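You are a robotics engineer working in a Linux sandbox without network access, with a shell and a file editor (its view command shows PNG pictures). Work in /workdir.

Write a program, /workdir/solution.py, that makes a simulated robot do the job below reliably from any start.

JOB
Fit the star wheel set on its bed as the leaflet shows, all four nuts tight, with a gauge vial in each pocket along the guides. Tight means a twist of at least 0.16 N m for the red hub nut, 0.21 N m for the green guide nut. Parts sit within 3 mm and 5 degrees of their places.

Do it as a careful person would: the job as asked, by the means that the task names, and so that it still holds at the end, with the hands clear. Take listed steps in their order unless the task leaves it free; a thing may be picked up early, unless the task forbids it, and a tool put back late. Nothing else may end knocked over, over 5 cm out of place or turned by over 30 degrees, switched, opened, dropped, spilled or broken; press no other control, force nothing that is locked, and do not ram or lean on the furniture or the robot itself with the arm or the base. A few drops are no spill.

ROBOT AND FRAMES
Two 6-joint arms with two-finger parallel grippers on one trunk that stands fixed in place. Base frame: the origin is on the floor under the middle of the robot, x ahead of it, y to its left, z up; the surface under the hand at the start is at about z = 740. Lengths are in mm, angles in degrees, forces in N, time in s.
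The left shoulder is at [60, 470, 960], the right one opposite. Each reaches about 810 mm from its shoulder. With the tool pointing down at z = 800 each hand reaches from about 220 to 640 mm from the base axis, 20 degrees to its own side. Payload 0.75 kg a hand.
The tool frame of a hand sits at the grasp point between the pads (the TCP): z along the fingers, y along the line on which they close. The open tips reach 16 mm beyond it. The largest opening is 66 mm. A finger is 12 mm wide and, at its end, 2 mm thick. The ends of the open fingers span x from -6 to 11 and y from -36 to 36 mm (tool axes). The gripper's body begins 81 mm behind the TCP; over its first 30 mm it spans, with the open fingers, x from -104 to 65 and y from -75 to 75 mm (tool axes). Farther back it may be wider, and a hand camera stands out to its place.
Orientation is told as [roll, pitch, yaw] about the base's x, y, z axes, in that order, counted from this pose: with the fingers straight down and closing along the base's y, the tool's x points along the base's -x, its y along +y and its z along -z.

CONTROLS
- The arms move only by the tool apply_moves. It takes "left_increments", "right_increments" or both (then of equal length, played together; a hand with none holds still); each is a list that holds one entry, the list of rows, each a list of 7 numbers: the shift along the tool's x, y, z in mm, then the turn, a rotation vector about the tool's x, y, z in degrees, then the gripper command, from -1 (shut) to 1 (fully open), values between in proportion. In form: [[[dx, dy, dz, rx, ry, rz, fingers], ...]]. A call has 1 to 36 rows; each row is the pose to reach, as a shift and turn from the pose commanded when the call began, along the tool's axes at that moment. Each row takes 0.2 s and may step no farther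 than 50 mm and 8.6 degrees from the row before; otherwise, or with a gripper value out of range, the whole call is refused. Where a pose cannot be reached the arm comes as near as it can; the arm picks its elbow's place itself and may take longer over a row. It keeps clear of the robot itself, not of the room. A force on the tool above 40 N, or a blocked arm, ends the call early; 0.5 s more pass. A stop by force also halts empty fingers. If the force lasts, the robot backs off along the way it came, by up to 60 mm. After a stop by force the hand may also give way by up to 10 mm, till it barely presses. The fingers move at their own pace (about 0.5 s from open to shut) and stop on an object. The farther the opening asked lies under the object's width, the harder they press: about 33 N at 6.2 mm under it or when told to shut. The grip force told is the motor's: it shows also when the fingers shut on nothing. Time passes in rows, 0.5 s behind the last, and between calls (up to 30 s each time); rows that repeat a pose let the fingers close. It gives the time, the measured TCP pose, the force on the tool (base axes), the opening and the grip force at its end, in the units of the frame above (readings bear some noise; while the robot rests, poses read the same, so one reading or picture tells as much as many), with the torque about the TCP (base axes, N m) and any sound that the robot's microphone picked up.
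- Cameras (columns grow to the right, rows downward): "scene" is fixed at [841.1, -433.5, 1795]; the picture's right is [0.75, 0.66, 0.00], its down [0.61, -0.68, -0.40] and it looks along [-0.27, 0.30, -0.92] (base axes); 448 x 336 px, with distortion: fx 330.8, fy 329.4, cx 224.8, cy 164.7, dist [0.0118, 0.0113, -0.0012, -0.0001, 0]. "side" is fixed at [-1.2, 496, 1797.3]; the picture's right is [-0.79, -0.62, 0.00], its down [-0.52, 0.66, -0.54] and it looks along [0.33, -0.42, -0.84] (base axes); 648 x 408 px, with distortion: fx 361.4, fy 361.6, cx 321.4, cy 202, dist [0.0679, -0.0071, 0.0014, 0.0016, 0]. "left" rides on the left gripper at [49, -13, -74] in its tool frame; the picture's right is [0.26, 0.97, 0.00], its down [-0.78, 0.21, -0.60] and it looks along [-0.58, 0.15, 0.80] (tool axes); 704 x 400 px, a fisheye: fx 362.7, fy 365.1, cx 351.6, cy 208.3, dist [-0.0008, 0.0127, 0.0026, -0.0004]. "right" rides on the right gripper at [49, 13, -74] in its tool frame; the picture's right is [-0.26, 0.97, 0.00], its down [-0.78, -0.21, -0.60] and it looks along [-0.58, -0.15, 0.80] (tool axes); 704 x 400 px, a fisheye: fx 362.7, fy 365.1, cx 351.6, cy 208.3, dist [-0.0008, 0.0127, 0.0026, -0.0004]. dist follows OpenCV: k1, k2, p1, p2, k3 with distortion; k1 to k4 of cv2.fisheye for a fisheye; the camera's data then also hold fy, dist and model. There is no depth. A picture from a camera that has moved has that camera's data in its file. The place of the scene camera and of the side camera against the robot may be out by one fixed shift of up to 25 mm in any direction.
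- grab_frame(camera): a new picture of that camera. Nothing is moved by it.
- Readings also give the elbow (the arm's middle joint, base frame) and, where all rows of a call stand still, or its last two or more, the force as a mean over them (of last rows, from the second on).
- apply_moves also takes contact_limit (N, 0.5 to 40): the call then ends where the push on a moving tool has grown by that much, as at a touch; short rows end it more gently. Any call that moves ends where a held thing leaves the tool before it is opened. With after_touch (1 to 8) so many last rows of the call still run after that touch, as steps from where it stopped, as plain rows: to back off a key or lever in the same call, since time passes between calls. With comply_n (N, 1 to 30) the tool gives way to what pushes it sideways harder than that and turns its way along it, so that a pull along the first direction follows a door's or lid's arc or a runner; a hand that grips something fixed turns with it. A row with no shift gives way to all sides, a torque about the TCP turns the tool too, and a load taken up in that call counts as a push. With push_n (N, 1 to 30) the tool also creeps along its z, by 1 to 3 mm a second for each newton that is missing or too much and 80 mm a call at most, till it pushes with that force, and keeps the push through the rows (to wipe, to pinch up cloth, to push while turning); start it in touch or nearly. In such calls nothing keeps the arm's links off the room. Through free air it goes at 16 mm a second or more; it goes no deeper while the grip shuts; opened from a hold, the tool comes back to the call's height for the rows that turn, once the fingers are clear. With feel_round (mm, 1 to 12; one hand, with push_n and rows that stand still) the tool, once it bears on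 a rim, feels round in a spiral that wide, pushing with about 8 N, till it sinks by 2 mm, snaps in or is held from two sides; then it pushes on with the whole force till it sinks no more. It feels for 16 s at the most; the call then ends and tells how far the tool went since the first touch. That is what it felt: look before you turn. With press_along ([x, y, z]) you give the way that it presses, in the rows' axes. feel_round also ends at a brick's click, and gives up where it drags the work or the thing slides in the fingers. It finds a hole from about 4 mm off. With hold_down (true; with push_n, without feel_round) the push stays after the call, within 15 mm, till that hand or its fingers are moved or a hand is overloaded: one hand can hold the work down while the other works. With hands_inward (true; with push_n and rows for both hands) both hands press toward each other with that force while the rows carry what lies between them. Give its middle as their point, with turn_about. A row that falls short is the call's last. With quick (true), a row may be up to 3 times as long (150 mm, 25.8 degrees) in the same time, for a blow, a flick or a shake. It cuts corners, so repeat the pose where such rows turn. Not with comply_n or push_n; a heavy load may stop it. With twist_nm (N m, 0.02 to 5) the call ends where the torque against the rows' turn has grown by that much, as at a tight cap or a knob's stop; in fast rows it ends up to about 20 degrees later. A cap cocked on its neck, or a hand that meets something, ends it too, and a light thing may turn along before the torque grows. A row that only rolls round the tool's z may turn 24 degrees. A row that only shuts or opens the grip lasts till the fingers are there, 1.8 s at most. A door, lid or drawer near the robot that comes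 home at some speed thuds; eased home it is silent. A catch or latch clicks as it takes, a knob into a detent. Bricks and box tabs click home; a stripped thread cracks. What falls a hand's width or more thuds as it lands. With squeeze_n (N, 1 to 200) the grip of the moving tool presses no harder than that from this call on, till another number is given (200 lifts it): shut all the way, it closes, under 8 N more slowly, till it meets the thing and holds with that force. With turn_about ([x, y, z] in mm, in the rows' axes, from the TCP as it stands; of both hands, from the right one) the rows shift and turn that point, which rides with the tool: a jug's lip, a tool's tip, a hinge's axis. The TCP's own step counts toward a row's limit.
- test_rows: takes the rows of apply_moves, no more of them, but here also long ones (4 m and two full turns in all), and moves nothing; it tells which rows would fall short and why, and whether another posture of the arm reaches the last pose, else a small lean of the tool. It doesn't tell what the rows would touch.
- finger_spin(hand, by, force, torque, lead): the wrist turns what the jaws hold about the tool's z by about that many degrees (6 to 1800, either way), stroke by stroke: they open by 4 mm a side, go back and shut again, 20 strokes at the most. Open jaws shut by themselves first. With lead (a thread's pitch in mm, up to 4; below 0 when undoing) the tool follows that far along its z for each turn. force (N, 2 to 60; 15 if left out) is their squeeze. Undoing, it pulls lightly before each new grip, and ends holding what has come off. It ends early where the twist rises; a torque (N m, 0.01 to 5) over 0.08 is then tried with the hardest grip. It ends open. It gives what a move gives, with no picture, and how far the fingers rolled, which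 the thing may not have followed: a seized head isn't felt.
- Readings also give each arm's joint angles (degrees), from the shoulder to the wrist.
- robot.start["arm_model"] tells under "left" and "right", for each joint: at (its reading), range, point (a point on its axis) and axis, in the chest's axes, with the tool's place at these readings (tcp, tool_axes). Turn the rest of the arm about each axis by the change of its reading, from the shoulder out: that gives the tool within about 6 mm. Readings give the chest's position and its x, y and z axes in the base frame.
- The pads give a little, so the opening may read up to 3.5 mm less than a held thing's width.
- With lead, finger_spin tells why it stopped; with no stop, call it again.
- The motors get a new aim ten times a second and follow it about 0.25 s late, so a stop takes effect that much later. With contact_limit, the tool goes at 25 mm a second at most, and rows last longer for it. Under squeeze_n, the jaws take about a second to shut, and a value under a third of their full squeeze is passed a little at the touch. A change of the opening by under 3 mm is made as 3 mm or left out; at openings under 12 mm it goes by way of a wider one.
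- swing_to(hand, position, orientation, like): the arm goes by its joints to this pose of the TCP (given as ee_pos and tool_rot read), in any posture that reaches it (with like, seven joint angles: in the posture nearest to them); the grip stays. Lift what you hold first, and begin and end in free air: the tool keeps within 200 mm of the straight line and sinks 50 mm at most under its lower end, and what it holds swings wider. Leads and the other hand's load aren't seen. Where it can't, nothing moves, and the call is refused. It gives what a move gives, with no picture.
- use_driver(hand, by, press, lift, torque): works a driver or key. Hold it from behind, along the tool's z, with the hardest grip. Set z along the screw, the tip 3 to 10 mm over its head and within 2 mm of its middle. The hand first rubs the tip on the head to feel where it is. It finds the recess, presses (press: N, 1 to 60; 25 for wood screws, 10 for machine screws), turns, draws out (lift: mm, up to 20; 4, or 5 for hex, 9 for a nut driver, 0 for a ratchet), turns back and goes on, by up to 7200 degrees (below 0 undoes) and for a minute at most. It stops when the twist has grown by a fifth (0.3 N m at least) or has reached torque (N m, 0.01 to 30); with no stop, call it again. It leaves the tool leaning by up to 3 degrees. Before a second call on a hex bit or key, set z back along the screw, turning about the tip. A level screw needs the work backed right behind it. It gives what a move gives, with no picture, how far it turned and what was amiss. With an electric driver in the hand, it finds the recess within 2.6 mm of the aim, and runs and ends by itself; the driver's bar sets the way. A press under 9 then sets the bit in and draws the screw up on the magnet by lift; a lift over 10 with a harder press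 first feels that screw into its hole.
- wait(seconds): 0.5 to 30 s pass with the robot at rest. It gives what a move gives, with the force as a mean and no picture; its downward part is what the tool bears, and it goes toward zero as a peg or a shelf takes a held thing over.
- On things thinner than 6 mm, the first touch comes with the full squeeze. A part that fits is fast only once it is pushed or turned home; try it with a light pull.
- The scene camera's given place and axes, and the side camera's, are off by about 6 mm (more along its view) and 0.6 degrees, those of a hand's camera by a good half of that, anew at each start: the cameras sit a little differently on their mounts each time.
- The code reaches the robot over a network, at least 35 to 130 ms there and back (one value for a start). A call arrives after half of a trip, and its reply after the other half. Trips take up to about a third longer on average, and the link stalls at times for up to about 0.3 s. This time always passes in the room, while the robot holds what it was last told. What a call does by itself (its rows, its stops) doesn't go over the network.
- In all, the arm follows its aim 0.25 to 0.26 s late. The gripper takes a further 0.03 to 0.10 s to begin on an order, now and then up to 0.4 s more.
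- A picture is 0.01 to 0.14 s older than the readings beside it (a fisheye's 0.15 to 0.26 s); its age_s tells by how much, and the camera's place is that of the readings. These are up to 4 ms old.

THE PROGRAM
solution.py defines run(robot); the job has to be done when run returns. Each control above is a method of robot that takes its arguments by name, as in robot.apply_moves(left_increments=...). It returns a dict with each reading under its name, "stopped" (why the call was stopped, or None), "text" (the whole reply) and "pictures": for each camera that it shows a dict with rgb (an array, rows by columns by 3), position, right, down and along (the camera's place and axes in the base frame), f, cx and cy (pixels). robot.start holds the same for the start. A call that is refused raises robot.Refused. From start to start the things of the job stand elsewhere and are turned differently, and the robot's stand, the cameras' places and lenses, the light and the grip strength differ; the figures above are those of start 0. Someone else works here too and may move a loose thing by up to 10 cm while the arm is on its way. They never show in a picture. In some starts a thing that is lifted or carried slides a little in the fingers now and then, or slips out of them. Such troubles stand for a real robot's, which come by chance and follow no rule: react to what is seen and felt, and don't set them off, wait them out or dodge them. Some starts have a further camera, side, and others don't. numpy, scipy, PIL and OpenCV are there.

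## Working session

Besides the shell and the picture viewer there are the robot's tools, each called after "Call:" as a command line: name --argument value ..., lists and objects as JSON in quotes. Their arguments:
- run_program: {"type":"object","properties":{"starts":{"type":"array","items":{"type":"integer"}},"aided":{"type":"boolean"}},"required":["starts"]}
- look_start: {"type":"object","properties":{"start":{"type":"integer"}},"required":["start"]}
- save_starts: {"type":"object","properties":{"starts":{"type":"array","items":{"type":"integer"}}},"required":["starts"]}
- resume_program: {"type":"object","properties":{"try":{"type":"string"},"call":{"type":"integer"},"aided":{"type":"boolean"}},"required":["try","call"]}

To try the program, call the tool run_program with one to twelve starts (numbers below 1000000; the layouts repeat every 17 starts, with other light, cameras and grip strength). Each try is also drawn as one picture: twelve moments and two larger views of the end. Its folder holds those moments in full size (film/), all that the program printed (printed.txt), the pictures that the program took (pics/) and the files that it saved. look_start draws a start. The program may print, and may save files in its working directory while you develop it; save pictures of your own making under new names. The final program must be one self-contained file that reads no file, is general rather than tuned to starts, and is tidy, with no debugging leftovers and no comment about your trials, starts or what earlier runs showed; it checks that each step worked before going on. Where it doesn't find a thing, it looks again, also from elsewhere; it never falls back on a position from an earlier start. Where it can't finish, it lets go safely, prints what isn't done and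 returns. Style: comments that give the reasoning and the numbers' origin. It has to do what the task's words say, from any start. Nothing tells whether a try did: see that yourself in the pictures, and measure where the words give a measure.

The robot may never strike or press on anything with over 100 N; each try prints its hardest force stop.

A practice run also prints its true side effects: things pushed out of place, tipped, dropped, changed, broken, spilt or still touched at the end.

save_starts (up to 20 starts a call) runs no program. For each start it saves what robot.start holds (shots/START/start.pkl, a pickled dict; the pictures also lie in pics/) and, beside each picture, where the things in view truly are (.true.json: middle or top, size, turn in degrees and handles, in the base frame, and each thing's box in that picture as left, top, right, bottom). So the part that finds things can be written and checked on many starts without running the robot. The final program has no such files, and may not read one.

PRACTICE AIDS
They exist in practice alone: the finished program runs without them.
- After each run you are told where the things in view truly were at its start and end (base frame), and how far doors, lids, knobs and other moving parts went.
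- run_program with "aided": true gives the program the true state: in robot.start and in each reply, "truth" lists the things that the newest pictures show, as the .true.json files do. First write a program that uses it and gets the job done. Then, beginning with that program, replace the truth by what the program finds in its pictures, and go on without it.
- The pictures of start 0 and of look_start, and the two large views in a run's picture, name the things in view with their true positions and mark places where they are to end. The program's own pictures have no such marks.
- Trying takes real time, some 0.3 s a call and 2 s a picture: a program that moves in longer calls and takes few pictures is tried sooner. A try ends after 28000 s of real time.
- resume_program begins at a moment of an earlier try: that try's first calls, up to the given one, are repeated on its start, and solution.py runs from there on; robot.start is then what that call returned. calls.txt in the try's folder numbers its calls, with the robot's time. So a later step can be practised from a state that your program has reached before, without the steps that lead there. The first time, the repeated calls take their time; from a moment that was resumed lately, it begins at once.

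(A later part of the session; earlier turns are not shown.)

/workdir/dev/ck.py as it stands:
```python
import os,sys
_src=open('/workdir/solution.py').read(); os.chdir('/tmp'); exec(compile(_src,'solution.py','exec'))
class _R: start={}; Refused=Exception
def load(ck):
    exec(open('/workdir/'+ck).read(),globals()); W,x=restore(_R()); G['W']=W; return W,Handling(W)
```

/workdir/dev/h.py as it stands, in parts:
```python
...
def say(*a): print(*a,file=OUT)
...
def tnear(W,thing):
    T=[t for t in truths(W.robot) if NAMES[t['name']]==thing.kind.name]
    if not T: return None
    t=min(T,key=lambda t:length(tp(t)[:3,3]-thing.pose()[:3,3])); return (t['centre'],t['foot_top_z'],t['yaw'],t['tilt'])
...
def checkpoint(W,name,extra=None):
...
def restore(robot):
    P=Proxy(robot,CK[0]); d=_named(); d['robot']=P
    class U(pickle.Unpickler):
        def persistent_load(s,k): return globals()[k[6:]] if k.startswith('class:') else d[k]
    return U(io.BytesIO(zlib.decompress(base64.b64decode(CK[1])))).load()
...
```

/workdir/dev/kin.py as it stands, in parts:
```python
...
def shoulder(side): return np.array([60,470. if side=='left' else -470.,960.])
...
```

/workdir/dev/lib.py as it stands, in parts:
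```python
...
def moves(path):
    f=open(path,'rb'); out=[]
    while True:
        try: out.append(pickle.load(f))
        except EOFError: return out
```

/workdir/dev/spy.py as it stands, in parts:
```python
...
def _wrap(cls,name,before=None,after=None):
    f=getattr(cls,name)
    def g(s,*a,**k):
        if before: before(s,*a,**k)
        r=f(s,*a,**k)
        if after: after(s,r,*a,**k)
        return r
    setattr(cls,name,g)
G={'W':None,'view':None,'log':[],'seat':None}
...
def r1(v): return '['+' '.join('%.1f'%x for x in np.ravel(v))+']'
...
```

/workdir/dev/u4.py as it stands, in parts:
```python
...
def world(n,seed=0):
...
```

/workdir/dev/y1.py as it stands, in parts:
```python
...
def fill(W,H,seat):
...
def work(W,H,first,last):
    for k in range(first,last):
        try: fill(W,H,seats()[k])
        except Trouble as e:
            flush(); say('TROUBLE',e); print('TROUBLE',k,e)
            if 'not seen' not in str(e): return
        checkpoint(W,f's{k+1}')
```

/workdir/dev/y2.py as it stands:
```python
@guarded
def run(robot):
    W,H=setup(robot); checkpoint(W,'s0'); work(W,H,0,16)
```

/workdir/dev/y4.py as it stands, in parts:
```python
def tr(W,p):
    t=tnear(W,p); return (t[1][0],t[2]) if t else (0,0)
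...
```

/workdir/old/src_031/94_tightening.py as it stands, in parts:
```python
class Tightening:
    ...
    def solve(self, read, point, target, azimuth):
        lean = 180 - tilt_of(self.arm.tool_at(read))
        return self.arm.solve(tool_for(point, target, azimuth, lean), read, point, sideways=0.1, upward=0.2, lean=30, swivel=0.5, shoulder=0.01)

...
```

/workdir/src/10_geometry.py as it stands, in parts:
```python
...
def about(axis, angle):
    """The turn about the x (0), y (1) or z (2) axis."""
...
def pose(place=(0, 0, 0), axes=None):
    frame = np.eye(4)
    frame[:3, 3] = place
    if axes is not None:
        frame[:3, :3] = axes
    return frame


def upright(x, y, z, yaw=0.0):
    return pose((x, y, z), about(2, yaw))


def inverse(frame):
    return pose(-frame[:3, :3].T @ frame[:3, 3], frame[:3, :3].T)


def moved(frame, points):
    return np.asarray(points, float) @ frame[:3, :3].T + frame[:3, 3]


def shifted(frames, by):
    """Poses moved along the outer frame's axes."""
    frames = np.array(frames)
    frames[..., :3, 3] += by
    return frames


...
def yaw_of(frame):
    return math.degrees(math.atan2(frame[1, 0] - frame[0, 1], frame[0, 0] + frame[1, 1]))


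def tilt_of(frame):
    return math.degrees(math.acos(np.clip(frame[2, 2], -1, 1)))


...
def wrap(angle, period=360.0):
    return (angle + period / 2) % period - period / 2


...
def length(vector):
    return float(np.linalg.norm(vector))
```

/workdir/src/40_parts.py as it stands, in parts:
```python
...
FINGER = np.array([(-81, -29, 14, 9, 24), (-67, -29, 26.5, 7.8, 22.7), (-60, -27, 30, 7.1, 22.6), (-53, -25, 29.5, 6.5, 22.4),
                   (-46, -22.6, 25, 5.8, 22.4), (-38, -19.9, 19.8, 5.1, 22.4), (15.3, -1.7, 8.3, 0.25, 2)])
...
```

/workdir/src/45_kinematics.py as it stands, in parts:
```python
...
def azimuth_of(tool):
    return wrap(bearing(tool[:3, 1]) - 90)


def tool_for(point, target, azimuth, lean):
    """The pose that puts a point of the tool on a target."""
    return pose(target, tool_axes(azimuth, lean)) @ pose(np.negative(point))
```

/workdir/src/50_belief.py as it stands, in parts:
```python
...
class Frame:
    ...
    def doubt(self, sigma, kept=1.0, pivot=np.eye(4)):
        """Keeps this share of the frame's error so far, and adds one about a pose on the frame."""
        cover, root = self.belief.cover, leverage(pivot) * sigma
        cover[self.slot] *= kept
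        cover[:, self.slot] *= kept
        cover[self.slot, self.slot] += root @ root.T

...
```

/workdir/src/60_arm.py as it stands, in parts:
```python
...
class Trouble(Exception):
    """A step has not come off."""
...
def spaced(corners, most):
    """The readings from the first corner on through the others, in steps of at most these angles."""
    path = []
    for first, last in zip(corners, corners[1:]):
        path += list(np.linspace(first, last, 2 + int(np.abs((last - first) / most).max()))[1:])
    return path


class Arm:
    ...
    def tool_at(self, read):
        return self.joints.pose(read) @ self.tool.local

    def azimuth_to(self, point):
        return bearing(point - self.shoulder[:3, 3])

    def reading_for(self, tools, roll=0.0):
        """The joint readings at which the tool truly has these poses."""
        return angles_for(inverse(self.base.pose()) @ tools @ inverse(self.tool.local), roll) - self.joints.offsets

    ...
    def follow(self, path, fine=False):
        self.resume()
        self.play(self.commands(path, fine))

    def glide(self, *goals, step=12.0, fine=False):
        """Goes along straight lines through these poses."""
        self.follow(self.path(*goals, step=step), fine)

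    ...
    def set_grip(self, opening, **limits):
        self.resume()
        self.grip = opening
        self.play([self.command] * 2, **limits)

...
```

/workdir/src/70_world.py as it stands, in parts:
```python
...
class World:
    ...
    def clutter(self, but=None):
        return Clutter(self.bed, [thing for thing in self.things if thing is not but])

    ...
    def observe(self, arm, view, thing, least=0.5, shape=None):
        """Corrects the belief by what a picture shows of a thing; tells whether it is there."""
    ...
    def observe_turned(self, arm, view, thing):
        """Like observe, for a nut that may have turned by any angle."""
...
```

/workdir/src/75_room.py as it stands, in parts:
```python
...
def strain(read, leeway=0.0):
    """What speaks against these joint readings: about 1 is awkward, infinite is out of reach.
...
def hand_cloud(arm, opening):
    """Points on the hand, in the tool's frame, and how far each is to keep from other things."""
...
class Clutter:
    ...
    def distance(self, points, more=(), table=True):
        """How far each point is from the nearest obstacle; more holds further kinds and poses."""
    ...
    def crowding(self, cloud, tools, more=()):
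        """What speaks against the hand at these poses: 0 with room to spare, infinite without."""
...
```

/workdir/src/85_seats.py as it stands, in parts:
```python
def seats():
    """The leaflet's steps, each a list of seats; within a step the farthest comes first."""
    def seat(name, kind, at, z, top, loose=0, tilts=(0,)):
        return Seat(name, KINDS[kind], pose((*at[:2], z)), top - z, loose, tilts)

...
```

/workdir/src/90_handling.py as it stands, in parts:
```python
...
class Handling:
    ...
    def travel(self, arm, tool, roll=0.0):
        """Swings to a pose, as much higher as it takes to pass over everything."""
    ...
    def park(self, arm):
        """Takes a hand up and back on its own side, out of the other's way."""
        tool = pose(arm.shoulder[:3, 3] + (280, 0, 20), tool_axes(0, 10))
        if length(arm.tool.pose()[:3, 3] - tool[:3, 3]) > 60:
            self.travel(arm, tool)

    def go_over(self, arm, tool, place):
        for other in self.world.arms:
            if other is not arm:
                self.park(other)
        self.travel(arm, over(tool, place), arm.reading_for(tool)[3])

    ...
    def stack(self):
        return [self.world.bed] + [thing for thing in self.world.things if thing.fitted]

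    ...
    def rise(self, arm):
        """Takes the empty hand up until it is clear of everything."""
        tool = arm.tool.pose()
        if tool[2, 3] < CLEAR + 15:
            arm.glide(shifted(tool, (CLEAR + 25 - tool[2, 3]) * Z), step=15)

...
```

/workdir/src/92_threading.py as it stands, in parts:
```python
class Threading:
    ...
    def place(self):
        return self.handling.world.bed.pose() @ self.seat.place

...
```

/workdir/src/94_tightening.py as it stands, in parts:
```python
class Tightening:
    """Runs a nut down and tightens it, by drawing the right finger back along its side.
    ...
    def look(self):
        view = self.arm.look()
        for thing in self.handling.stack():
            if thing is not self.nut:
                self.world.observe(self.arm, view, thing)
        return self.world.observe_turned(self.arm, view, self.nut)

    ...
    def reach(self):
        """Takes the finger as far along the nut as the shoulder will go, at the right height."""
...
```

```bash
cd /workdir && cat >> src/94_tightening.py <<'EOF'

    def swivel(self, start, by):
        """Readings that swivel the hand about the nut's axis, as far as the forearm's roll allows."""
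        arm, path = self.arm, [start]
        tool = arm.tool_at(start)
        centre = np.r_[self.nut.pose()[:2, 3], moved(tool, self.tip * (1, 0, 1))[2]]
        centre += tool[:3, 1] * (tool[:3, 1] @ (tool[:3, 3] - centre))
        pivot = moved(inverse(tool), centre)
        for angle in np.linspace(0, by, 1 + 2 * round(abs(by)))[1:]:
            goal = tool_for(pivot, centre, azimuth_of(tool) + angle, 180 - tilt_of(arm.tool_at(path[-1])))
            read = arm.solve(goal, path[-1], pivot, sideways=0.1, upward=0.2, lean=30, swivel=0.5, shoulder=0.002)
            if abs(read[3]) > max(self.ROLL, abs(path[-1][3])):
                break
            path.append(np.r_[read[0], start[1], read[2:]])
        return spaced(path[::-1][::3][::-1] if len(path) % 3 == 1 else [start] + path[::-1][::3][::-1], (3, 2, 3, 9, 7, 9))

    ROLL = 68

    def level(self):
        """Sets the fingertips' height and their middle right, without the shoulder."""
        arm, point = self.arm, self.tip * (1, 0, 1)
        for _ in range(4):
            tool = arm.tool.pose()
            miss = self.nut.pose()[:3, 3] + self.HEIGHT * Z - moved(tool, point)
            aside = miss @ tool[:3, 1]
            if abs(miss[2]) < 1.5 and abs(aside) < 1.5:
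                return
            goal = shifted(tool, miss[2] * Z + aside * tool[:3, 1])
            arm.follow([arm.solve(goal, arm.read, point, sideways=0.5, upward=0.1, lean=1, swivel=0.5, shoulder=0.002)], fine=True)
EOF
cat > dev/y5.py <<'EOF'

def w2(T):
    arm=T.arm; t=arm.tool.pose(); a=azimuth_of(t); R=about(2,-a); y=tr(T.world,T.nut)[1]
    return f"{r1(R@(moved(t,T.tip*(1,0,1))-T.nut.pose()[:3,3]))} a{wrap(a-T.azimuth):.0f} ph{wrap(y-a,60):.0f} y{y:.0f} w{arm.opening} f{(R@arm.force)[0]:.0f} q{arm.read[1]:.1f},{arm.read[3]:.0f},{arm.read[4]:.0f}"
def twist(T,sq,parts):
    arm=T.arm; arm.follow(T.swivel(arm.read,14)); T.level(); say(' TW',sq,w2(T))
    try:
        arm.set_grip(0,squeeze_n=sq); o=[w2(T)]; path=T.swivel(arm.read,-28)
        for p in np.array_split(np.array(path),parts): arm.follow(list(p)); o.append(w2(T))
        say('     '+' | '.join(o))
    except Trouble as e: say('     '+' | '.join(o),'trouble',str(e)[40:120])
    arm.set_grip(T.opening)
@guarded
def run(robot):
    W,_=restore(robot); G['W']=W; H=Handling(W); nut=[t for t in W.things if t.fitted][-1]
    T=Tightening(H,nut,seats()[8]); say('START',T.far,T.lean,tr(W,nut))
    for k in range(3):
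        T.reach(); say(' reached',w2(T))
        for j in range(2): twist(T,200,3 if k<2 else 1)
        T.arm.follow(T.swivel(T.arm.read,wrap(T.azimuth-azimuth_of(T.arm.tool.pose())))); T.arm.glide(T.tool(T.back),step=6); say('  back',tr(W,nut),look(T,0))
EOF
ls runs/033_start*/ck_down*; python tools/build.py dev/h.py runs/033_start4/ck_down8* dev/x0.py dev/spy.py dev/y1.py dev/y4.py dev/y5.py
cat > dev/u6.py <<'EOF'
exec(open('/workdir/dev/ck.py').read())
for ck in sys.argv[1:]:
    W,H=load(ck); nut=[t for t in W.things if t.fitted][-1]; t=time.time(); T=Tightening(H,nut,seats()[8]); arm=T.arm
    q=arm.reading_for(T.tool(T.far+4)); a=T.swivel(q,14); b=T.swivel(a[-1],-28); print(ck,q,len(a),len(b)); print(np.array([np.r_[r,azimuth_of(arm.tool_at(r))-T.azimuth,180-tilt_of(arm.tool_at(r))] for r in b])[::2])
EOF
python dev/u6.py runs/033_start4/ck_down8* 2>&1 | tail -20
```

```text
runs/033_start2/ck_down8_148.txt
runs/033_start4/ck_down8_135.txt
runs/033_start7/ck_down8_132.txt
runs/033_start4/ck_down8_135.txt [-35.37  70.23  36.8    4.13  12.29  -0.74] 11 23
[[-37.65  70.23  39.17  56.19  11.1  -56.32   6.94  64.46]
 [-37.23  70.23  38.26  42.45  11.5  -41.93   5.74  63.1 ]
 [-36.71  70.23  37.52  29.41  11.88 -28.13   4.15  62.02]
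 [-36.21  70.23  37.09  19.3   12.12 -17.25   2.62  61.4 ]
 [-35.72  70.23  36.87  10.37  12.27  -7.54   1.11  61.07]
 [-35.24  70.23  36.79   1.91  12.32   1.7   -0.4   60.97]
 [-34.76  70.23  36.87  -6.55  12.28  10.93  -1.91  61.09]
 [-34.27  70.23  37.1  -15.46  12.16  20.61  -3.42  61.45]
 [-33.78  70.23  37.52 -25.45  11.94  31.38  -4.93  62.09]
 [-33.28  70.23  38.22 -37.74  11.61  44.41  -6.43  63.12]
 [-32.87  70.23  39.14 -51.53  11.25  58.8   -7.67  64.48]
 [-32.56  70.23  40.13 -65.26  10.93  73.    -8.37  65.96]]
```

Call:
resume_program --try "033_start4" --call 135 --aided true

```text
start 4: the program ran to its end; ended at 285 s after 2 calls; force stops 1, the hardest at 59 N; side effects: sw nut0 is still touched; picture: runs/034_start4/film.png
truly, at the start (base frame, mm): shaft collar middle [458.0, 223.0, 746.0], turned 94.0 degrees; star wheel middle [701.0, -238.0, 751.0], turned -97.0 degrees; curved guide middle [519.0, 360.0, 745.0], turned -9.0 degrees; star wheel middle [584.0, -287.0, 751.0], turned -133.0 degrees; curved guide middle [713.0, 311.0, 745.0], turned -93.0 degrees; post spacer middle [447.0, -41.0, 746.0], turned 74.0 degrees; post spacer middle [392.0, -329.0, 746.0], turned 3.0 degrees; post spacer middle [455.0, -324.0, 746.0], turned 127.0 degrees; gauge vial middle [611.0, 198.0, 771.0], turned 125.0 degrees; gauge vial middle [392.0, -190.0, 771.0], turned -29.0 degrees; gauge vial middle [506.0, -145.0, 771.0], turned -77.0 degrees; gauge vial middle [478.0, -90.0, 771.0], turned 117.0 degrees; red hub nut middle [358.0, 28.0, 753.0], turned -173.0 degrees; green guide nut middle [542.0, 227.0, 753.0], turned 21.0 degrees; green guide nut middle [334.0, 94.0, 753.0], turned 26.0 degrees; green guide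 nut middle [333.0, 293.0, 753.0], turned -80.0 degrees
truly, at the end (base frame, mm): shaft collar middle [458.0, 223.0, 746.0], turned 94.0 degrees; star wheel middle [701.0, -238.0, 751.0], turned -97.0 degrees; curved guide middle [519.0, 360.0, 745.0], turned -9.0 degrees; star wheel middle [584.0, -287.0, 751.0], turned -133.0 degrees; curved guide middle [713.0, 311.0, 745.0], turned -93.0 degrees; post spacer middle [447.0, -41.0, 746.0], turned 74.0 degrees; post spacer middle [392.0, -329.0, 746.0], turned 3.0 degrees; post spacer middle [455.0, -324.0, 746.0], turned 127.0 degrees; gauge vial middle [611.0, 198.0, 771.0], turned 125.0 degrees; gauge vial middle [392.0, -190.0, 771.0], turned -29.0 degrees; gauge vial middle [506.0, -145.0, 771.0], turned -77.0 degrees; gauge vial middle [478.0, -90.0, 771.0], turned 117.0 degrees; red hub nut middle [358.0, 28.0, 753.0], turned -173.0 degrees; green guide nut middle [702.0, 30.0, 809.0], turned 53.0 degrees; green guide nut middle [334.0, 94.0, 753.0], turned 26.0 degrees; green guide nut middle [333.0, 293.0, 753.0], turned -80.0 degrees
```

```bash
cd /workdir; cat runs/$(ls runs | tail -1)/out.txt | grep -v "^   look" | cut -c1-330
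```

```text
START -4 61 (796.0, 51.0)
 reached [-0.3 -0.0 20.5] a0 ph25 y51 w37.8 f-9 q70.2,5,12
  STOP 137 stopped in row 10 (left hand): the force on the tool passed its limit at 59 N (the readings are from after the stop); the commanded pose is now the measured one
Traceback (most recent call last):
  File "solution.py", line 1667, in run
    try: f(robot)
         ~^^^^^^^
  File "solution.py", line 1864, in run
    for j in range(2): twist(T,200,3 if k<2 else 1)
                       ~~~~~^^^^^^^^^^^^^^^^^^^^^^^
  File "solution.py", line 1851, in twist
    arm=T.arm; arm.follow(T.swivel(arm.read,14)); T.level(); say(' TW',sq,w2(T))
               ~~~~~~~~~~^^^^^^^^^^^^^^^^^^^^^^^
  File "solution.py", line 853, in follow
    self.play(self.commands(path, fine))
    ~~~~~~~~~^^^^^^^^^^^^^^^^^^^^^^^^^^^
  File "solution.py", line 1703, in g
    r=f(s,*a,**k)
  File "solution.py", line 847, in play
    self._note(self.robot.apply_moves(**{self.side + "_increments": [rows]}, **limits))
    ~~~~~~~~~~^^^^^^^^^^^^^^^^^^^^^^^^^^^^^^^^^^^^^^^^^^^^^^^^^^^^^^^^^^^^^^^^^^^^^^^^^
  File "solution.py", line 1769, in _note
    try: _note0(s,reply)
         ~~~~~~^^^^^^^^^
  File "solution.py", line 790, in _note
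    raise Trouble(f"the {self.side} arm was stopped: {reply['stopped']}")
<run_path>.Trouble: the left arm was stopped: stopped in row 10 (left hand): the force on the tool passed its limit at 59 N (the readings are from after the stop); the commanded pose is now the measured one
```

```bash
cd /workdir && python - <<'EOF'
import sys; sys.path.insert(0,'dev')
from lib import *
for m in moves('runs/034_start4/moves.pkl'): print(m[0],m[3],m[4],m[6],m[7])
EOF
cat runs/034_start4/calls.txt | tail -4 | cut -c1-600; ls runs/034_start4 runs/034_start4/pics | head -30
```

```text
136 [-35.42  70.16  36.95   5.08  12.22  -1.42] [-35.21  69.78  35.88   4.26  11.71  -0.9 ] [-6.2  6.8  2.6] [0.05 0.14 0.04]
137 [-36.79  69.74  39.92  52.3    9.49 -45.3 ] [-37.96  69.78  39.94  63.12  10.47 -63.41] [-4.   3.5  2. ] [-0.32 -0.26 -1.49]
134 278.6 s grab_frame
135 280.0 s wait
136 281.9 s apply_moves
137 284.7 s apply_moves
runs/034_start4:
calls.txt
film
film.png
fits.pkl
moves.pkl
out.txt
printed.txt
solution.pyls: cannot access 'runs/034_start4/pics': No such file or directory
```

View /workdir/runs/034_start4/film.png

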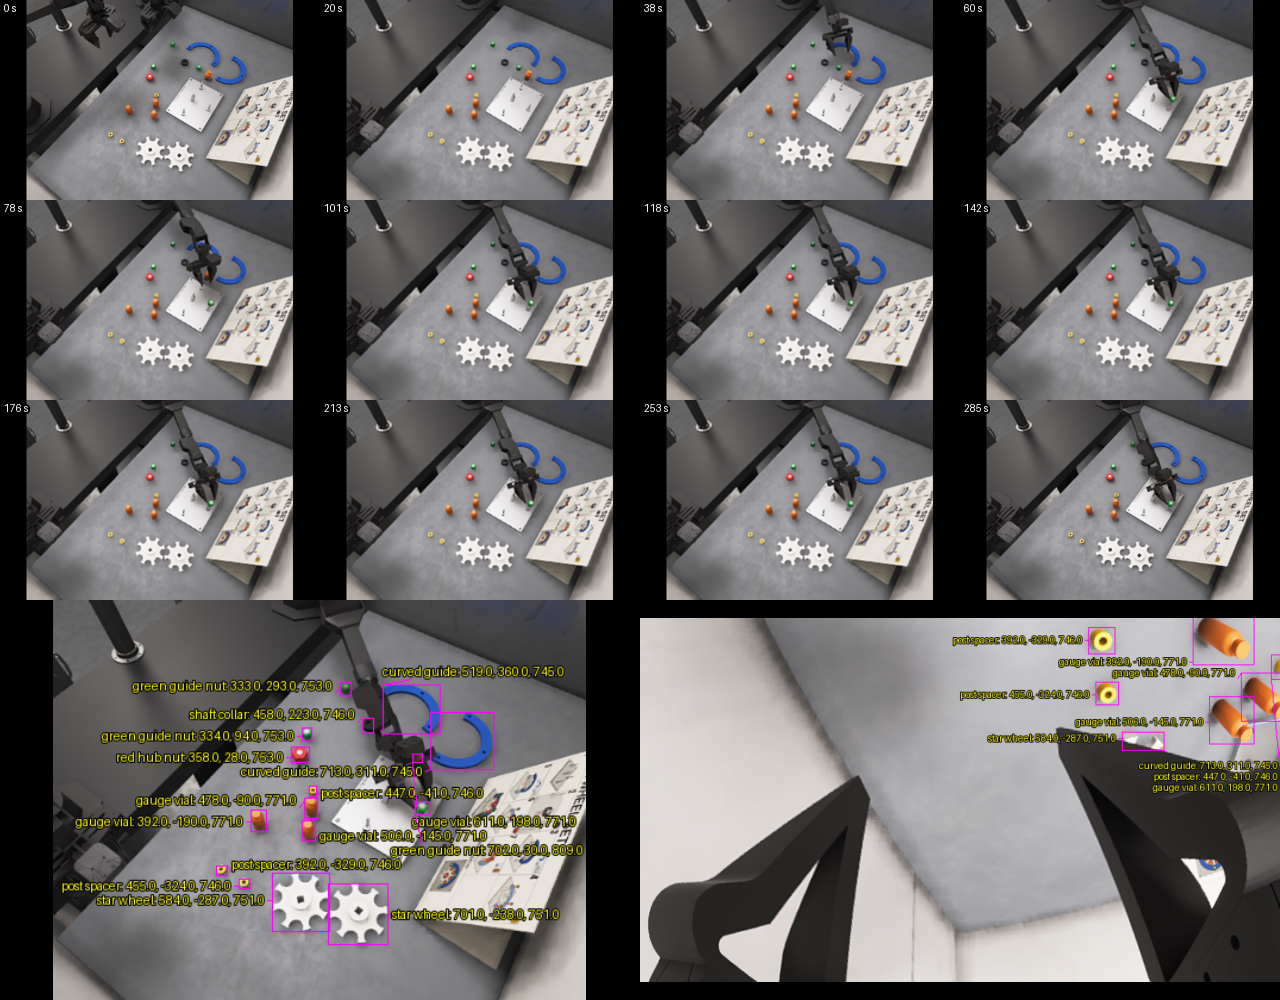

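```bash
cd /workdir && python - <<'EOF'
s=open('src/94_tightening.py').read()
s=s.replace('''        pivot = moved(inverse(tool), centre)
''','''        pivot = moved(inverse(tool), centre)
        clutter, (points, margins) = self.world.clutter(self.nut), hand_cloud(arm, arm.opening)
''').replace('''            if abs(read[3]) > max(self.ROLL, abs(path[-1][3])):
                break
''','''            if abs(read[3]) > max(self.ROLL, abs(path[-1][3])):
                break
            before, after = ((clutter.distance(moved(arm.tool_at(each), points)) / margins).min() for each in (path[-1], read))
            if after < min(before, 1.2):
                break
''')
open('src/94_tightening.py','w').write(s)
s=open('dev/y5.py').read()
s=s.replace("arm.set_grip(T.opening)","arm.set_grip(34)").replace("T.reach(); say","T.reach(); T.arm.set_grip(34); say").replace("T.arm.glide(T.tool(T.back),step=6); say","T.arm.glide(T.tool(T.back),step=6); T.arm.set_grip(T.opening); say")
open('dev/y5.py','w').write(s)
EOF
python tools/build.py dev/h.py runs/033_start4/ck_down8* dev/x0.py dev/spy.py dev/y1.py dev/y4.py dev/y5.py; sed -i 's/q=arm.reading_for/arm.opening=34; q=arm.reading_for/' dev/u6.py; python dev/u6.py runs/033_start{4,7}/ck_down8* 2>&1 | tail -30
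```

```text
runs/033_start4/ck_down8_135.txt [-35.37  70.23  36.8    4.13  12.29  -0.74] 4 16
[[-36.01  70.23  36.98  15.57  12.17 -13.21   2.    61.26]
 [-35.53  70.23  36.82   6.93  12.28  -3.79   0.5   61.03]
 [-35.05  70.23  36.8   -1.45  12.29   5.37  -1.01  61.02]
 [-34.57  70.23  36.94  -9.99  12.22  14.69  -2.5   61.23]
 [-34.08  70.23  37.23 -19.18  12.07  24.65  -4.    61.69]
 [-33.58  70.23  37.74 -29.76  11.8   35.99  -5.49  62.45]
 [-33.08  70.23  38.57 -43.25  11.42  50.22  -6.95  63.68]
 [-32.76  70.23  39.51 -56.57  11.1   64.01  -7.97  65.02]]
runs/033_start7/ck_down8_132.txt [-33.56  70.36  36.81  -2.35  12.18   0.22] 4 14
[[-34.21  70.36  36.93  10.14  12.11 -13.29   2.    62.19]
 [-33.72  70.36  36.81   0.72  12.18  -3.1    0.49  62.01]
 [-33.23  70.36  36.85  -8.53  12.15   6.91  -1.    62.07]
 [-32.74  70.36  37.07 -18.21  12.01  17.35  -2.5   62.38]
 [-32.25  70.36  37.48 -29.08  11.76  28.98  -3.99  63.  ]
 [-31.75  70.36  38.2  -42.59  11.38  43.23  -5.46  64.04]
 [-31.43  70.36  39.02 -55.57  11.03  56.68  -6.48  65.18]]
```

Call:
resume_program --try "033_start4" --call 135 --aided true

```text
start 4: the program ran to its end; ended at 380 s after 75 calls; force stops 0; side effects: none; picture: runs/035_start4/film.png
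truly, at the start (base frame, mm): shaft collar middle [458.0, 223.0, 746.0], turned 94.0 degrees; star wheel middle [701.0, -238.0, 751.0], turned -97.0 degrees; curved guide middle [519.0, 360.0, 745.0], turned -9.0 degrees; star wheel middle [584.0, -287.0, 751.0], turned -133.0 degrees; curved guide middle [713.0, 311.0, 745.0], turned -93.0 degrees; post spacer middle [447.0, -41.0, 746.0], turned 74.0 degrees; post spacer middle [392.0, -329.0, 746.0], turned 3.0 degrees; post spacer middle [455.0, -324.0, 746.0], turned 127.0 degrees; gauge vial middle [611.0, 198.0, 771.0], turned 125.0 degrees; gauge vial middle [392.0, -190.0, 771.0], turned -29.0 degrees; gauge vial middle [506.0, -145.0, 771.0], turned -77.0 degrees; gauge vial middle [478.0, -90.0, 771.0], turned 117.0 degrees; red hub nut middle [358.0, 28.0, 753.0], turned -173.0 degrees; green guide nut middle [542.0, 227.0, 753.0], turned 21.0 degrees; green guide nut middle [334.0, 94.0, 753.0], turned 26.0 degrees; green guide nut middle [333.0, 293.0, 753.0], turned -80.0 degrees
truly, at the end (base frame, mm): shaft collar middle [458.0, 223.0, 746.0], turned 94.0 degrees; star wheel middle [701.0, -238.0, 751.0], turned -97.0 degrees; curved guide middle [519.0, 360.0, 745.0], turned -9.0 degrees; star wheel middle [584.0, -287.0, 751.0], turned -133.0 degrees; curved guide middle [713.0, 311.0, 745.0], turned -93.0 degrees; post spacer middle [447.0, -41.0, 746.0], turned 74.0 degrees; post spacer middle [392.0, -329.0, 746.0], turned 3.0 degrees; post spacer middle [455.0, -324.0, 746.0], turned 127.0 degrees; gauge vial middle [611.0, 198.0, 771.0], turned 125.0 degrees; gauge vial middle [392.0, -190.0, 771.0], turned -29.0 degrees; gauge vial middle [506.0, -145.0, 771.0], turned -77.0 degrees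; gauge vial middle [478.0, -90.0, 771.0], turned 117.0 degrees; red hub nut middle [358.0, 28.0, 753.0], turned -173.0 degrees; green guide nut middle [702.0, 30.0, 809.0], turned 26.0 degrees; green guide nut middle [334.0, 94.0, 753.0], turned 26.0 degrees; green guide nut middle [333.0, 293.0, 753.0], turned -80.0 degrees
```

```bash
cd /workdir; cat runs/$(ls runs | tail -1)/out.txt | grep -v "^   look" | cut -c1-330 | head -40
```

```text
START -4 61 (796.0, 51.0)
 reached [1.2 2.1 22.5] a0 ph25 y51 w33.8 f-4 q70.4,6,12
 TW 200 [-0.1 2.5 19.8] a4 ph22 y51 w33.5 f-5 q70.7,26,14
     [-0.2 -0.2 19.8] a4 ph21 y51 w26.9 f-1 q70.7,27,14 | [-0.4 -0.5 19.2] a-3 ph20 y43 w26.7 f-5 q70.7,-9,14 | [-0.4 -0.9 19.3] a-7 ph21 y40 w26.7 f-5 q70.6,-33,13 | [-0.7 -0.7 19.7] a-10 ph22 y38 w26.7 f3 q70.5,-68,12
 TW 200 [-7.0 -0.7 21.6] a3 ph10 y38 w33.7 f-10 q70.9,11,25
     [-7.6 0.8 21.5] a3 ph10 y38 w20.4 f-18 q70.9,11,25 | [-8.2 1.0 21.2] a-1 ph14 y38 w19.0 f-20 q70.8,-0,26 | [-9.0 1.0 20.5] a-6 ph18 y38 w17.9 f-6 q70.5,-12,25 | [-9.4 0.8 20.4] a-10 ph23 y38 w16.9 f-17 q70.5,-25,25
  back (796.0, 38.0) 1 h 0.1 ye -2
 reached [1.3 0.5 22.8] a0 ph12 y38 w33.9 f-2 q70.3,4,12
 TW 200 [-0.8 -4.0 21.4] a3 ph9 y38 w34.0 f-7 q70.6,21,15
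     [-0.4 -0.7 21.8] a3 ph9 y38 w25.5 f-9 q70.7,20,15 | [-0.7 -0.7 21.5] a-3 ph10 y33 w25.5 f-2 q70.6,-7,16 | [-0.3 -0.6 21.4] a-7 ph11 y30 w25.7 f-4 q70.6,-31,15 | [-0.6 -0.5 21.6] a-10 ph12 y28 w25.9 f-1 q70.5,-59,14
 TW 200 [-4.4 -1.5 20.8] a3 ph-1 y28 w33.8 f-9 q70.8,13,21
     [-4.3 0.2 21.3] a3 ph-1 y28 w24.8 f-8 q71.0,12,22 | [-4.5 -0.5 21.2] a-1 ph4 y28 w24.8 f-4 q71.0,-1,22 | [-4.1 -0.4 21.0] a-6 ph8 y28 w24.9 f4 q70.9,-15,21 | [-4.3 -0.7 20.8] a-10 ph13 y28 w24.4 f-4 q70.8,-32,20
  back (796.0, 28.0) 1 h 0.1 ye -0
 reached [0.1 0.5 21.3] a-0 ph3 y28 w34.3 f-9 q70.2,2,12
 TW 200 [-1.9 -1.2 20.6] a3 ph-0 y28 w34.3 f-5 q70.5,15,17
     [-2.2 0.3 20.2] a3 ph-0 y28 w24.8 f-0 q70.5,15,17 | [-2.4 -1.0 20.0] a-9 ph9 y26 w25.1 f0 q70.2,-46,15
 TW 200 [-6.8 -0.9 20.2] a3 ph-3 y26 w34.1 f4 q70.6,14,23
     [-12.1 1.6 5.5] a4 ph-3 y26 w0.0 f-18 q71.0,15,23 | [-14.5 2.2 -0.7] a-8 ph8 y26 w0.0 f6 q70.9,-21,22
  back (796.0, 26.0) 1 h 0.1 ye 9
```

```bash
cd /workdir && cat > src/94_tightening.py <<'EOF'


class Tightening:
    """Runs a nut down by drawing a finger back along its side, then grips it and swivels the hand.

    No wrist gets over the bed to spin a nut; at the middle post the fingertips just reach its axis.
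    A stance is how far beyond that axis the fingertips go, and the hand's lean there.
    """

    GAP = 5.0  # between the nut and each finger as they pass it
    HEIGHT = 19.5  # of the fingertips on the nut, whose lobes stand from 10 to 23 mm
    RUN = 7.5  # a nut goes down by six turns of 1.25 mm
    WAIST = 2700.0  # N mm for each degree that the waist is held back, by the force readings
    TIPS = np.array([FINGER[-1, 1], 0, FINGER[-1, 0]])  # between the leaning fingers' foremost corners

    def __init__(self, handling, nut, seat):
        self.handling, self.world, self.nut = handling, handling.world, nut
        self.radius, self.bottom = nut.kind.radius, seat.place[2, 3] - self.RUN
        self.back = -self.radius - 3.5
        self.arm = min(self.world.arms, key=lambda arm: length(arm.shoulder[:3, 3] - nut.pose()[:3, 3]))
        self.azimuth = self.arm.azimuth_to(nut.pose()[:3, 3])
        self.stance = None

    def height(self):
        """How far the nut has yet to go down."""
        return self.nut.local[2, 3] - self.bottom

    def tool(self, out, up=0.0, aside=0.0, stance=None):
        """The pose with the fingertips so far beyond the nut's axis.

        Drawn back, the hand stands steeper, which lifts its camera over the next post.
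        """
        far, lean = stance or self.stance
        spot = self.nut.pose()[:3, 3] + about(2, self.azimuth) @ (out, aside, self.HEIGHT + up)
        return tool_for(self.TIPS, spot, self.azimuth, np.interp(out, (self.back, far), (lean - 7, lean)))

    def offset(self):
        """Of the fingertips from where they belong on the nut's axis: ahead, to the left and up."""
        tool = self.arm.tool.pose()
        return about(2, -azimuth_of(tool)) @ (moved(tool, self.TIPS) - self.nut.pose()[:3, 3] - self.HEIGHT * Z)

    def take_stance(self, opening, price, asides):
        """Chooses the stance by price(reach, readings) and by the room, and goes behind the nut."""
        arm, down = self.arm, -max(self.height(), 0)
        clutter, cloud = self.world.clutter(self.nut), hand_cloud(arm, opening)
        stances = [(far, lean) for far in range(-11, 13) for lean in range(36, 68)]
        costs = [price(stance[0], arm.reading_for(np.array([self.tool(out, down, 0, stance) for out in (stance[0], self.back)])))
                 for stance in stances]
        self.stance, least = None, np.inf
        for cost, stance in sorted(zip(costs, stances)):
            if cost < least:
                spots = [(stance[0], 0), (stance[0], 6)] + [(self.back, aside) for aside in asides]
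                cost += clutter.crowding(cloud, [self.tool(out, down, aside, stance) for out, aside in spots])
                if cost < least:
                    self.stance, least = stance, cost
        if not self.stance:
            raise Trouble(f"no hand gets at the {self.nut.kind.name}")
        if length(self.offset()) > 80:
            self.handling.clear_for(arm)
            self.handling.travel(arm, self.lookout())
        arm.set_grip(opening)

    def lookout(self):
        """From lower down, the lobes don't show how the nut is turned."""
        return self.tool(self.back - 22, 42)

    def look(self, tool):
        """Looks at the nut from this pose, and gives its yaw."""
        for _ in range(3):
            self.arm.glide(tool, step=8)
            view = self.arm.look()
            for thing in self.handling.stack():
                if thing is not self.nut:
                    self.world.observe(self.arm, view, thing)
            if self.world.observe_turned(self.arm, view, self.nut):
                return yaw_of(self.nut.local)
            self.nut.doubt((0.2, 0.2, 1, 0.2, 0.2, 0))
            tool = shifted(tool, 6 * Z)
        raise Trouble(f"the {self.nut.kind.name} is not seen on its stud")

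    def rub(self, force):
        """Three strokes; each turns the nut by one of its six faces.

        The waist is soft: aimed beyond the nut, it presses the right finger on with a steady force.
        """
        arm, lever = self.arm, length((self.nut.pose() - self.arm.shoulder)[:2, 3])
        bias = np.eye(6)[0] * (force * lever / self.WAIST + math.degrees(self.GAP / lever))
        out = arm.path(self.tool(self.stance[0]), step=7)
        pull = arm.path(self.tool(self.back), step=5, start=out[-1])
        arm.follow([*out, *spaced([out[-1], out[-1] + bias, out[-1] + bias], 1.5),
                    *(pull + bias), *spaced([pull[-1] + bias, pull[-1] + bias, pull[-1]], 1.5)] * 3)

    def run_down(self):
        def price(far, reads):
            # The shoulder may stick 1.5 degrees short of its end.
            return 0.3 * strain(reads + 1.5 * np.eye(6)[1]).sum() - 0.8 * far if reads[:, 4].min() > 8 else np.inf

        self.take_stance(2 * (self.radius + self.GAP), price, (0, 18, 35))
        self.look(self.lookout())
        self.look(self.tool(self.back))
        heights, force = [np.inf, self.height()], 8.0
        while len(heights) < 45:
            self.rub(force)
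            self.nut.doubt((0, 0, 0.7, 0, 0, 0))
            self.look(self.tool(self.back))
            heights.append(self.height())
            # Six strokes should have been good for 1.25 mm.
            if heights[-3] - heights[-1] < 0.45:
                if heights[-1] < 1.3:
                    return
                force = min(force + 1.5, 12.5)
        raise Trouble(f"the {self.nut.kind.name} does not run down")

    def swivel(self, start, by):
        """Readings that swivel the hand about the nut's axis, as far as there is room.

        The shoulder stays, since it moves in jerks; the forearm rolls, up to 66 degrees.
        """
        arm, path = self.arm, [start]
        clutter, (points, margins) = self.world.clutter(self.nut), hand_cloud(arm, arm.opening)
        tool = arm.tool_at(start)
        centre = np.r_[self.nut.pose()[:2, 3], moved(tool, self.TIPS)[2]]
        pivot = moved(inverse(tool), centre) * (1, 0, 1)
        for angle in np.linspace(0, by, 1 + round(2 * abs(by)))[1:]:
            goal = tool_for(pivot, moved(tool, pivot), azimuth_of(tool) + angle, 180 - tilt_of(arm.tool_at(path[-1])))
            read = arm.solve(goal, path[-1], pivot, sideways=0.1, upward=0.2, lean=30, swivel=0.5, shoulder=0.002)
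            before, after = ((clutter.distance(moved(arm.tool_at(each), points)) / margins).min() for each in (path[-1], read))
            if abs(read[3]) > 66 or after < min(before, 1.2):
                break
            path.append(np.r_[read[0], start[1], read[2:]])
        return spaced([start, *path[3:-1:3], path[-1]], (3, 2, 3, 9, 7, 9))

    def embrace(self):
        """Puts the open fingers on both sides of the nut, turned as far back as is of use."""
        arm = self.arm
        # The pads lie flat on the nut when they point 30 degrees off a lobe.  They hold best
        # when they are up to 15 degrees past that, where the nut cannot lag without parting them.
        turn_back = np.clip(wrap(yaw_of(self.nut.pose()) - 40 - self.azimuth, 60) + 4, -10, 20)
        goal = arm.tool_at(self.swivel(arm.reading_for(self.tool(self.stance[0])), turn_back)[-1])
        arm.glide(self.tool(self.back), step=8)
        arm.glide(goal, step=5)
        for _ in range(4):
            if abs(self.offset()[2]) < 1.5:
                break
            arm.follow([arm.solve(goal, arm.read, self.TIPS, sideways=1, upward=0.1, lean=0.3, swivel=0.5, shoulder=0.002)], fine=True)

    def twist(self):
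        """Gives the angle by which the hand has turned with a sound grip; it is open again after."""
        arm, opening, turned = self.arm, self.arm.grip, 0.0
        self.embrace()
        ahead, _, up = self.offset()
        # Fingertips more than 3 mm short of the axis are squeezed off the nut.
        if ahead > -3 and abs(up) < 3:
            # With friction of 0.5 this gives 0.4 N m at the least; a deep grip needs no more.
            arm.set_grip(0, squeeze_n=200 if ahead < 4 else 320 / self.radius)
            start = azimuth_of(arm.tool.pose())
            if arm.opening > self.nut.kind.width - 1.2:
                arm.follow(self.swivel(arm.read, -26))
            if arm.opening > self.nut.kind.width - 1.2:
                turned = start - azimuth_of(arm.tool.pose())
            arm.set_grip(opening)
        arm.glide(self.tool(self.back), step=6)
        return turned

    def tighten(self):
        """Twists until the nut no longer follows the hand.

        Over its last 25 degrees a nut takes up to 0.3 N m, and then it stands fast.
        """
        def price(far, reads):
            # The wrist's bend gives the swivel its range.
            return (0.1 * strain(reads).sum() - 0.3 * min(reads[0, 4], 28) - 0.15 * min(far, 8) - 1.2 * min(far, 1)
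                    if reads[:, 4].min() > 8 and far <= 9 else np.inf)

        self.take_stance(2 * self.radius + 5, price, (0,))
        yaw, idle = self.look(self.lookout()), 0.0
        for _ in range(12):
            turned = self.twist()
            self.nut.local = self.nut.local @ upright(0, 0, 0, -turned / 2)
            before, yaw = yaw, self.look(self.lookout())
            followed = wrap(before - yaw - turned / 2, 60) + turned / 2
            # What the hand has turned without the nut.  A sighting may be off by 3 degrees.
            idle = idle + turned - followed if followed < max(3, turned / 2) else 0
            if idle > 15:
                return True
        return False

    def run(self):
        for _ in range(2):
            self.run_down()
            if self.tighten():
                self.handling.rise(self.arm)
                return
        raise Trouble(f"the {self.nut.kind.name} does not get tight")
EOF
python - <<'EOF'
s=open('/workdir/src/90_handling.py').read()
s=s.replace('''    def go_over(self, arm, tool, place):
        for other in self.world.arms:
            if other is not arm:
                self.park(other)
''','''    def clear_for(self, arm):
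        for other in self.world.arms:
            if other is not arm:
                self.park(other)

    def go_over(self, arm, tool, place):
        self.clear_for(arm)
''')
open('/workdir/src/90_handling.py','w').write(s)
EOF
cat >> dev/spy.py <<'EOF'
def tr(W,p):
    t=tnear(W,p); return (t[1][0],t[2]) if t else (0,0)
def w2(T):
    arm=T.arm; a=azimuth_of(arm.tool.pose()); y=tr(T.world,T.nut)[1]
    return f"{r1(T.offset())} a{wrap(a-T.azimuth):.0f} ph{wrap(y-a,60):.0f} y{y:.0f} w{arm.opening} f{(about(2,-a)@arm.force)[0]:.0f} q{arm.read[1]:.1f},{arm.read[3]:.0f},{arm.read[4]:.0f}"
def _tlook(s,r,tool):
    G['log']=[x for x in G['log'] if 'N ' in x and float(x.split()[1])<.6][-1:]; x=' '.join(G['log']); G['log']=[]
    if s.offset()[2]>30: G['snap'](*G['view'])
    G['view']=None; b=tr(s.world,s.nut); say(f'  L{int(s.offset()[2]>30)} n{s.world.robot.n} t{s.world.robot.t:.0f} {b} h {s.height():.1f} ye {wrap(yaw_of(s.nut.pose())-b[1]-30,60):.0f} {r1(s.offset())} {x}')
_wrap(Tightening,'look',None,_tlook)
_wrap(Tightening,'take_stance',None,lambda s,r,*a:say(f'TIGHT n{s.world.robot.n} {s.nut.kind.name} {s.arm.side} stance',s.stance,r1(s.arm.reading_for(s.tool(s.stance[0]))),tr(s.world,s.nut)))
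_wrap(Tightening,'embrace',None,lambda s,r:say('  EMB',w2(s)))
_wrap(Tightening,'run',lambda s:G.update(T=s,y0=tr(s.world,s.nut)[1]),lambda s,r:(G.update(T=None),say(f'  TIGHTENED t{s.world.robot.t:.0f} {s.nut.kind.name} short of stop {wrap(tr(s.world,s.nut)[1]-G["y0"]):.0f}')))
_wrap(Arm,'set_grip',lambda s,o,**k:G.get('T') and s.grip==0 and say('     end',w2(G['T'])),lambda s,r,o,**k:G.get('T') and o==0 and say('     shut',w2(G['T'])))
EOF
python - <<'EOF'
s=open('/workdir/dev/y1.py').read()
s=s.replace("        try: fill(W,H,seats()[k])\n","        try:\n            p=fill(W,H,seats()[k])\n            if 'nut' in p.kind.name: checkpoint(W,f'on{k}'); Tightening(H,p,seats()[k]).run()\n")
open('/workdir/dev/y1.py','w').write(s)
EOF
python tools/build.py dev/h.py dev/x0.py dev/spy.py dev/y1.py dev/y2.py
cat > dev/u6.py <<'EOF'
exec(open('/workdir/dev/ck.py').read())
class Stop(Exception): pass
def stop(*a,**k): raise Stop()
Handling.clear_for=stop; Arm.set_grip=stop
for ck in sys.argv[1:]:
    W,H=load(ck); nut=[t for t in W.things if t.fitted][-1]; T=Tightening(H,nut,seats()[8]); arm=T.arm
    for f in (T.run_down,T.tighten):
        t=time.time()
        try: f()
        except Stop: print(ck,T.stance,arm.reading_for(T.tool(T.stance[0])),arm.reading_for(T.lookout()),time.time()-t)
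EOF
python dev/u6.py runs/033_start{4,7,2}/ck_down8* 2>&1 | tail -30
```

```text
runs/033_start4/ck_down8_135.txt (-5, 60) [-35.37  68.71  39.46   4.18  12.14  -0.8 ] [-35.42  55.72  52.87   3.71  18.72  -0.36] 0.15242576599121094
runs/033_start4/ck_down8_135.txt (1, 63) [-35.37  70.22  38.35   4.82   8.75  -1.43] [-35.41  54.93  56.34   4.27  13.05  -0.92] 0.14557409286499023
runs/033_start7/ck_down8_132.txt (-6, 61) [-33.55  68.79  39.57  -2.37  11.99   0.24] [-33.53  55.84  52.9   -2.17  18.61   0.06] 0.17968273162841797
runs/033_start7/ck_down8_132.txt (-1, 63) [-33.56  70.22  37.96  -2.5   10.16   0.36] [-33.53  55.3   55.23  -2.31  14.82   0.2 ] 0.13662362098693848
runs/033_start2/ck_down8_148.txt (4, 61) [-33.8   68.68  39.74  -1.38   8.72  -5.14] [-33.85  53.25  57.98  -1.6   12.91  -4.96] 0.16208529472351074
runs/033_start2/ck_down8_148.txt (1, 55) [-33.81  70.11  33.01  -2.11  20.02  -4.42] [-33.85  55.38  50.21  -2.14  24.55  -4.43] 0.1293349266052246
```

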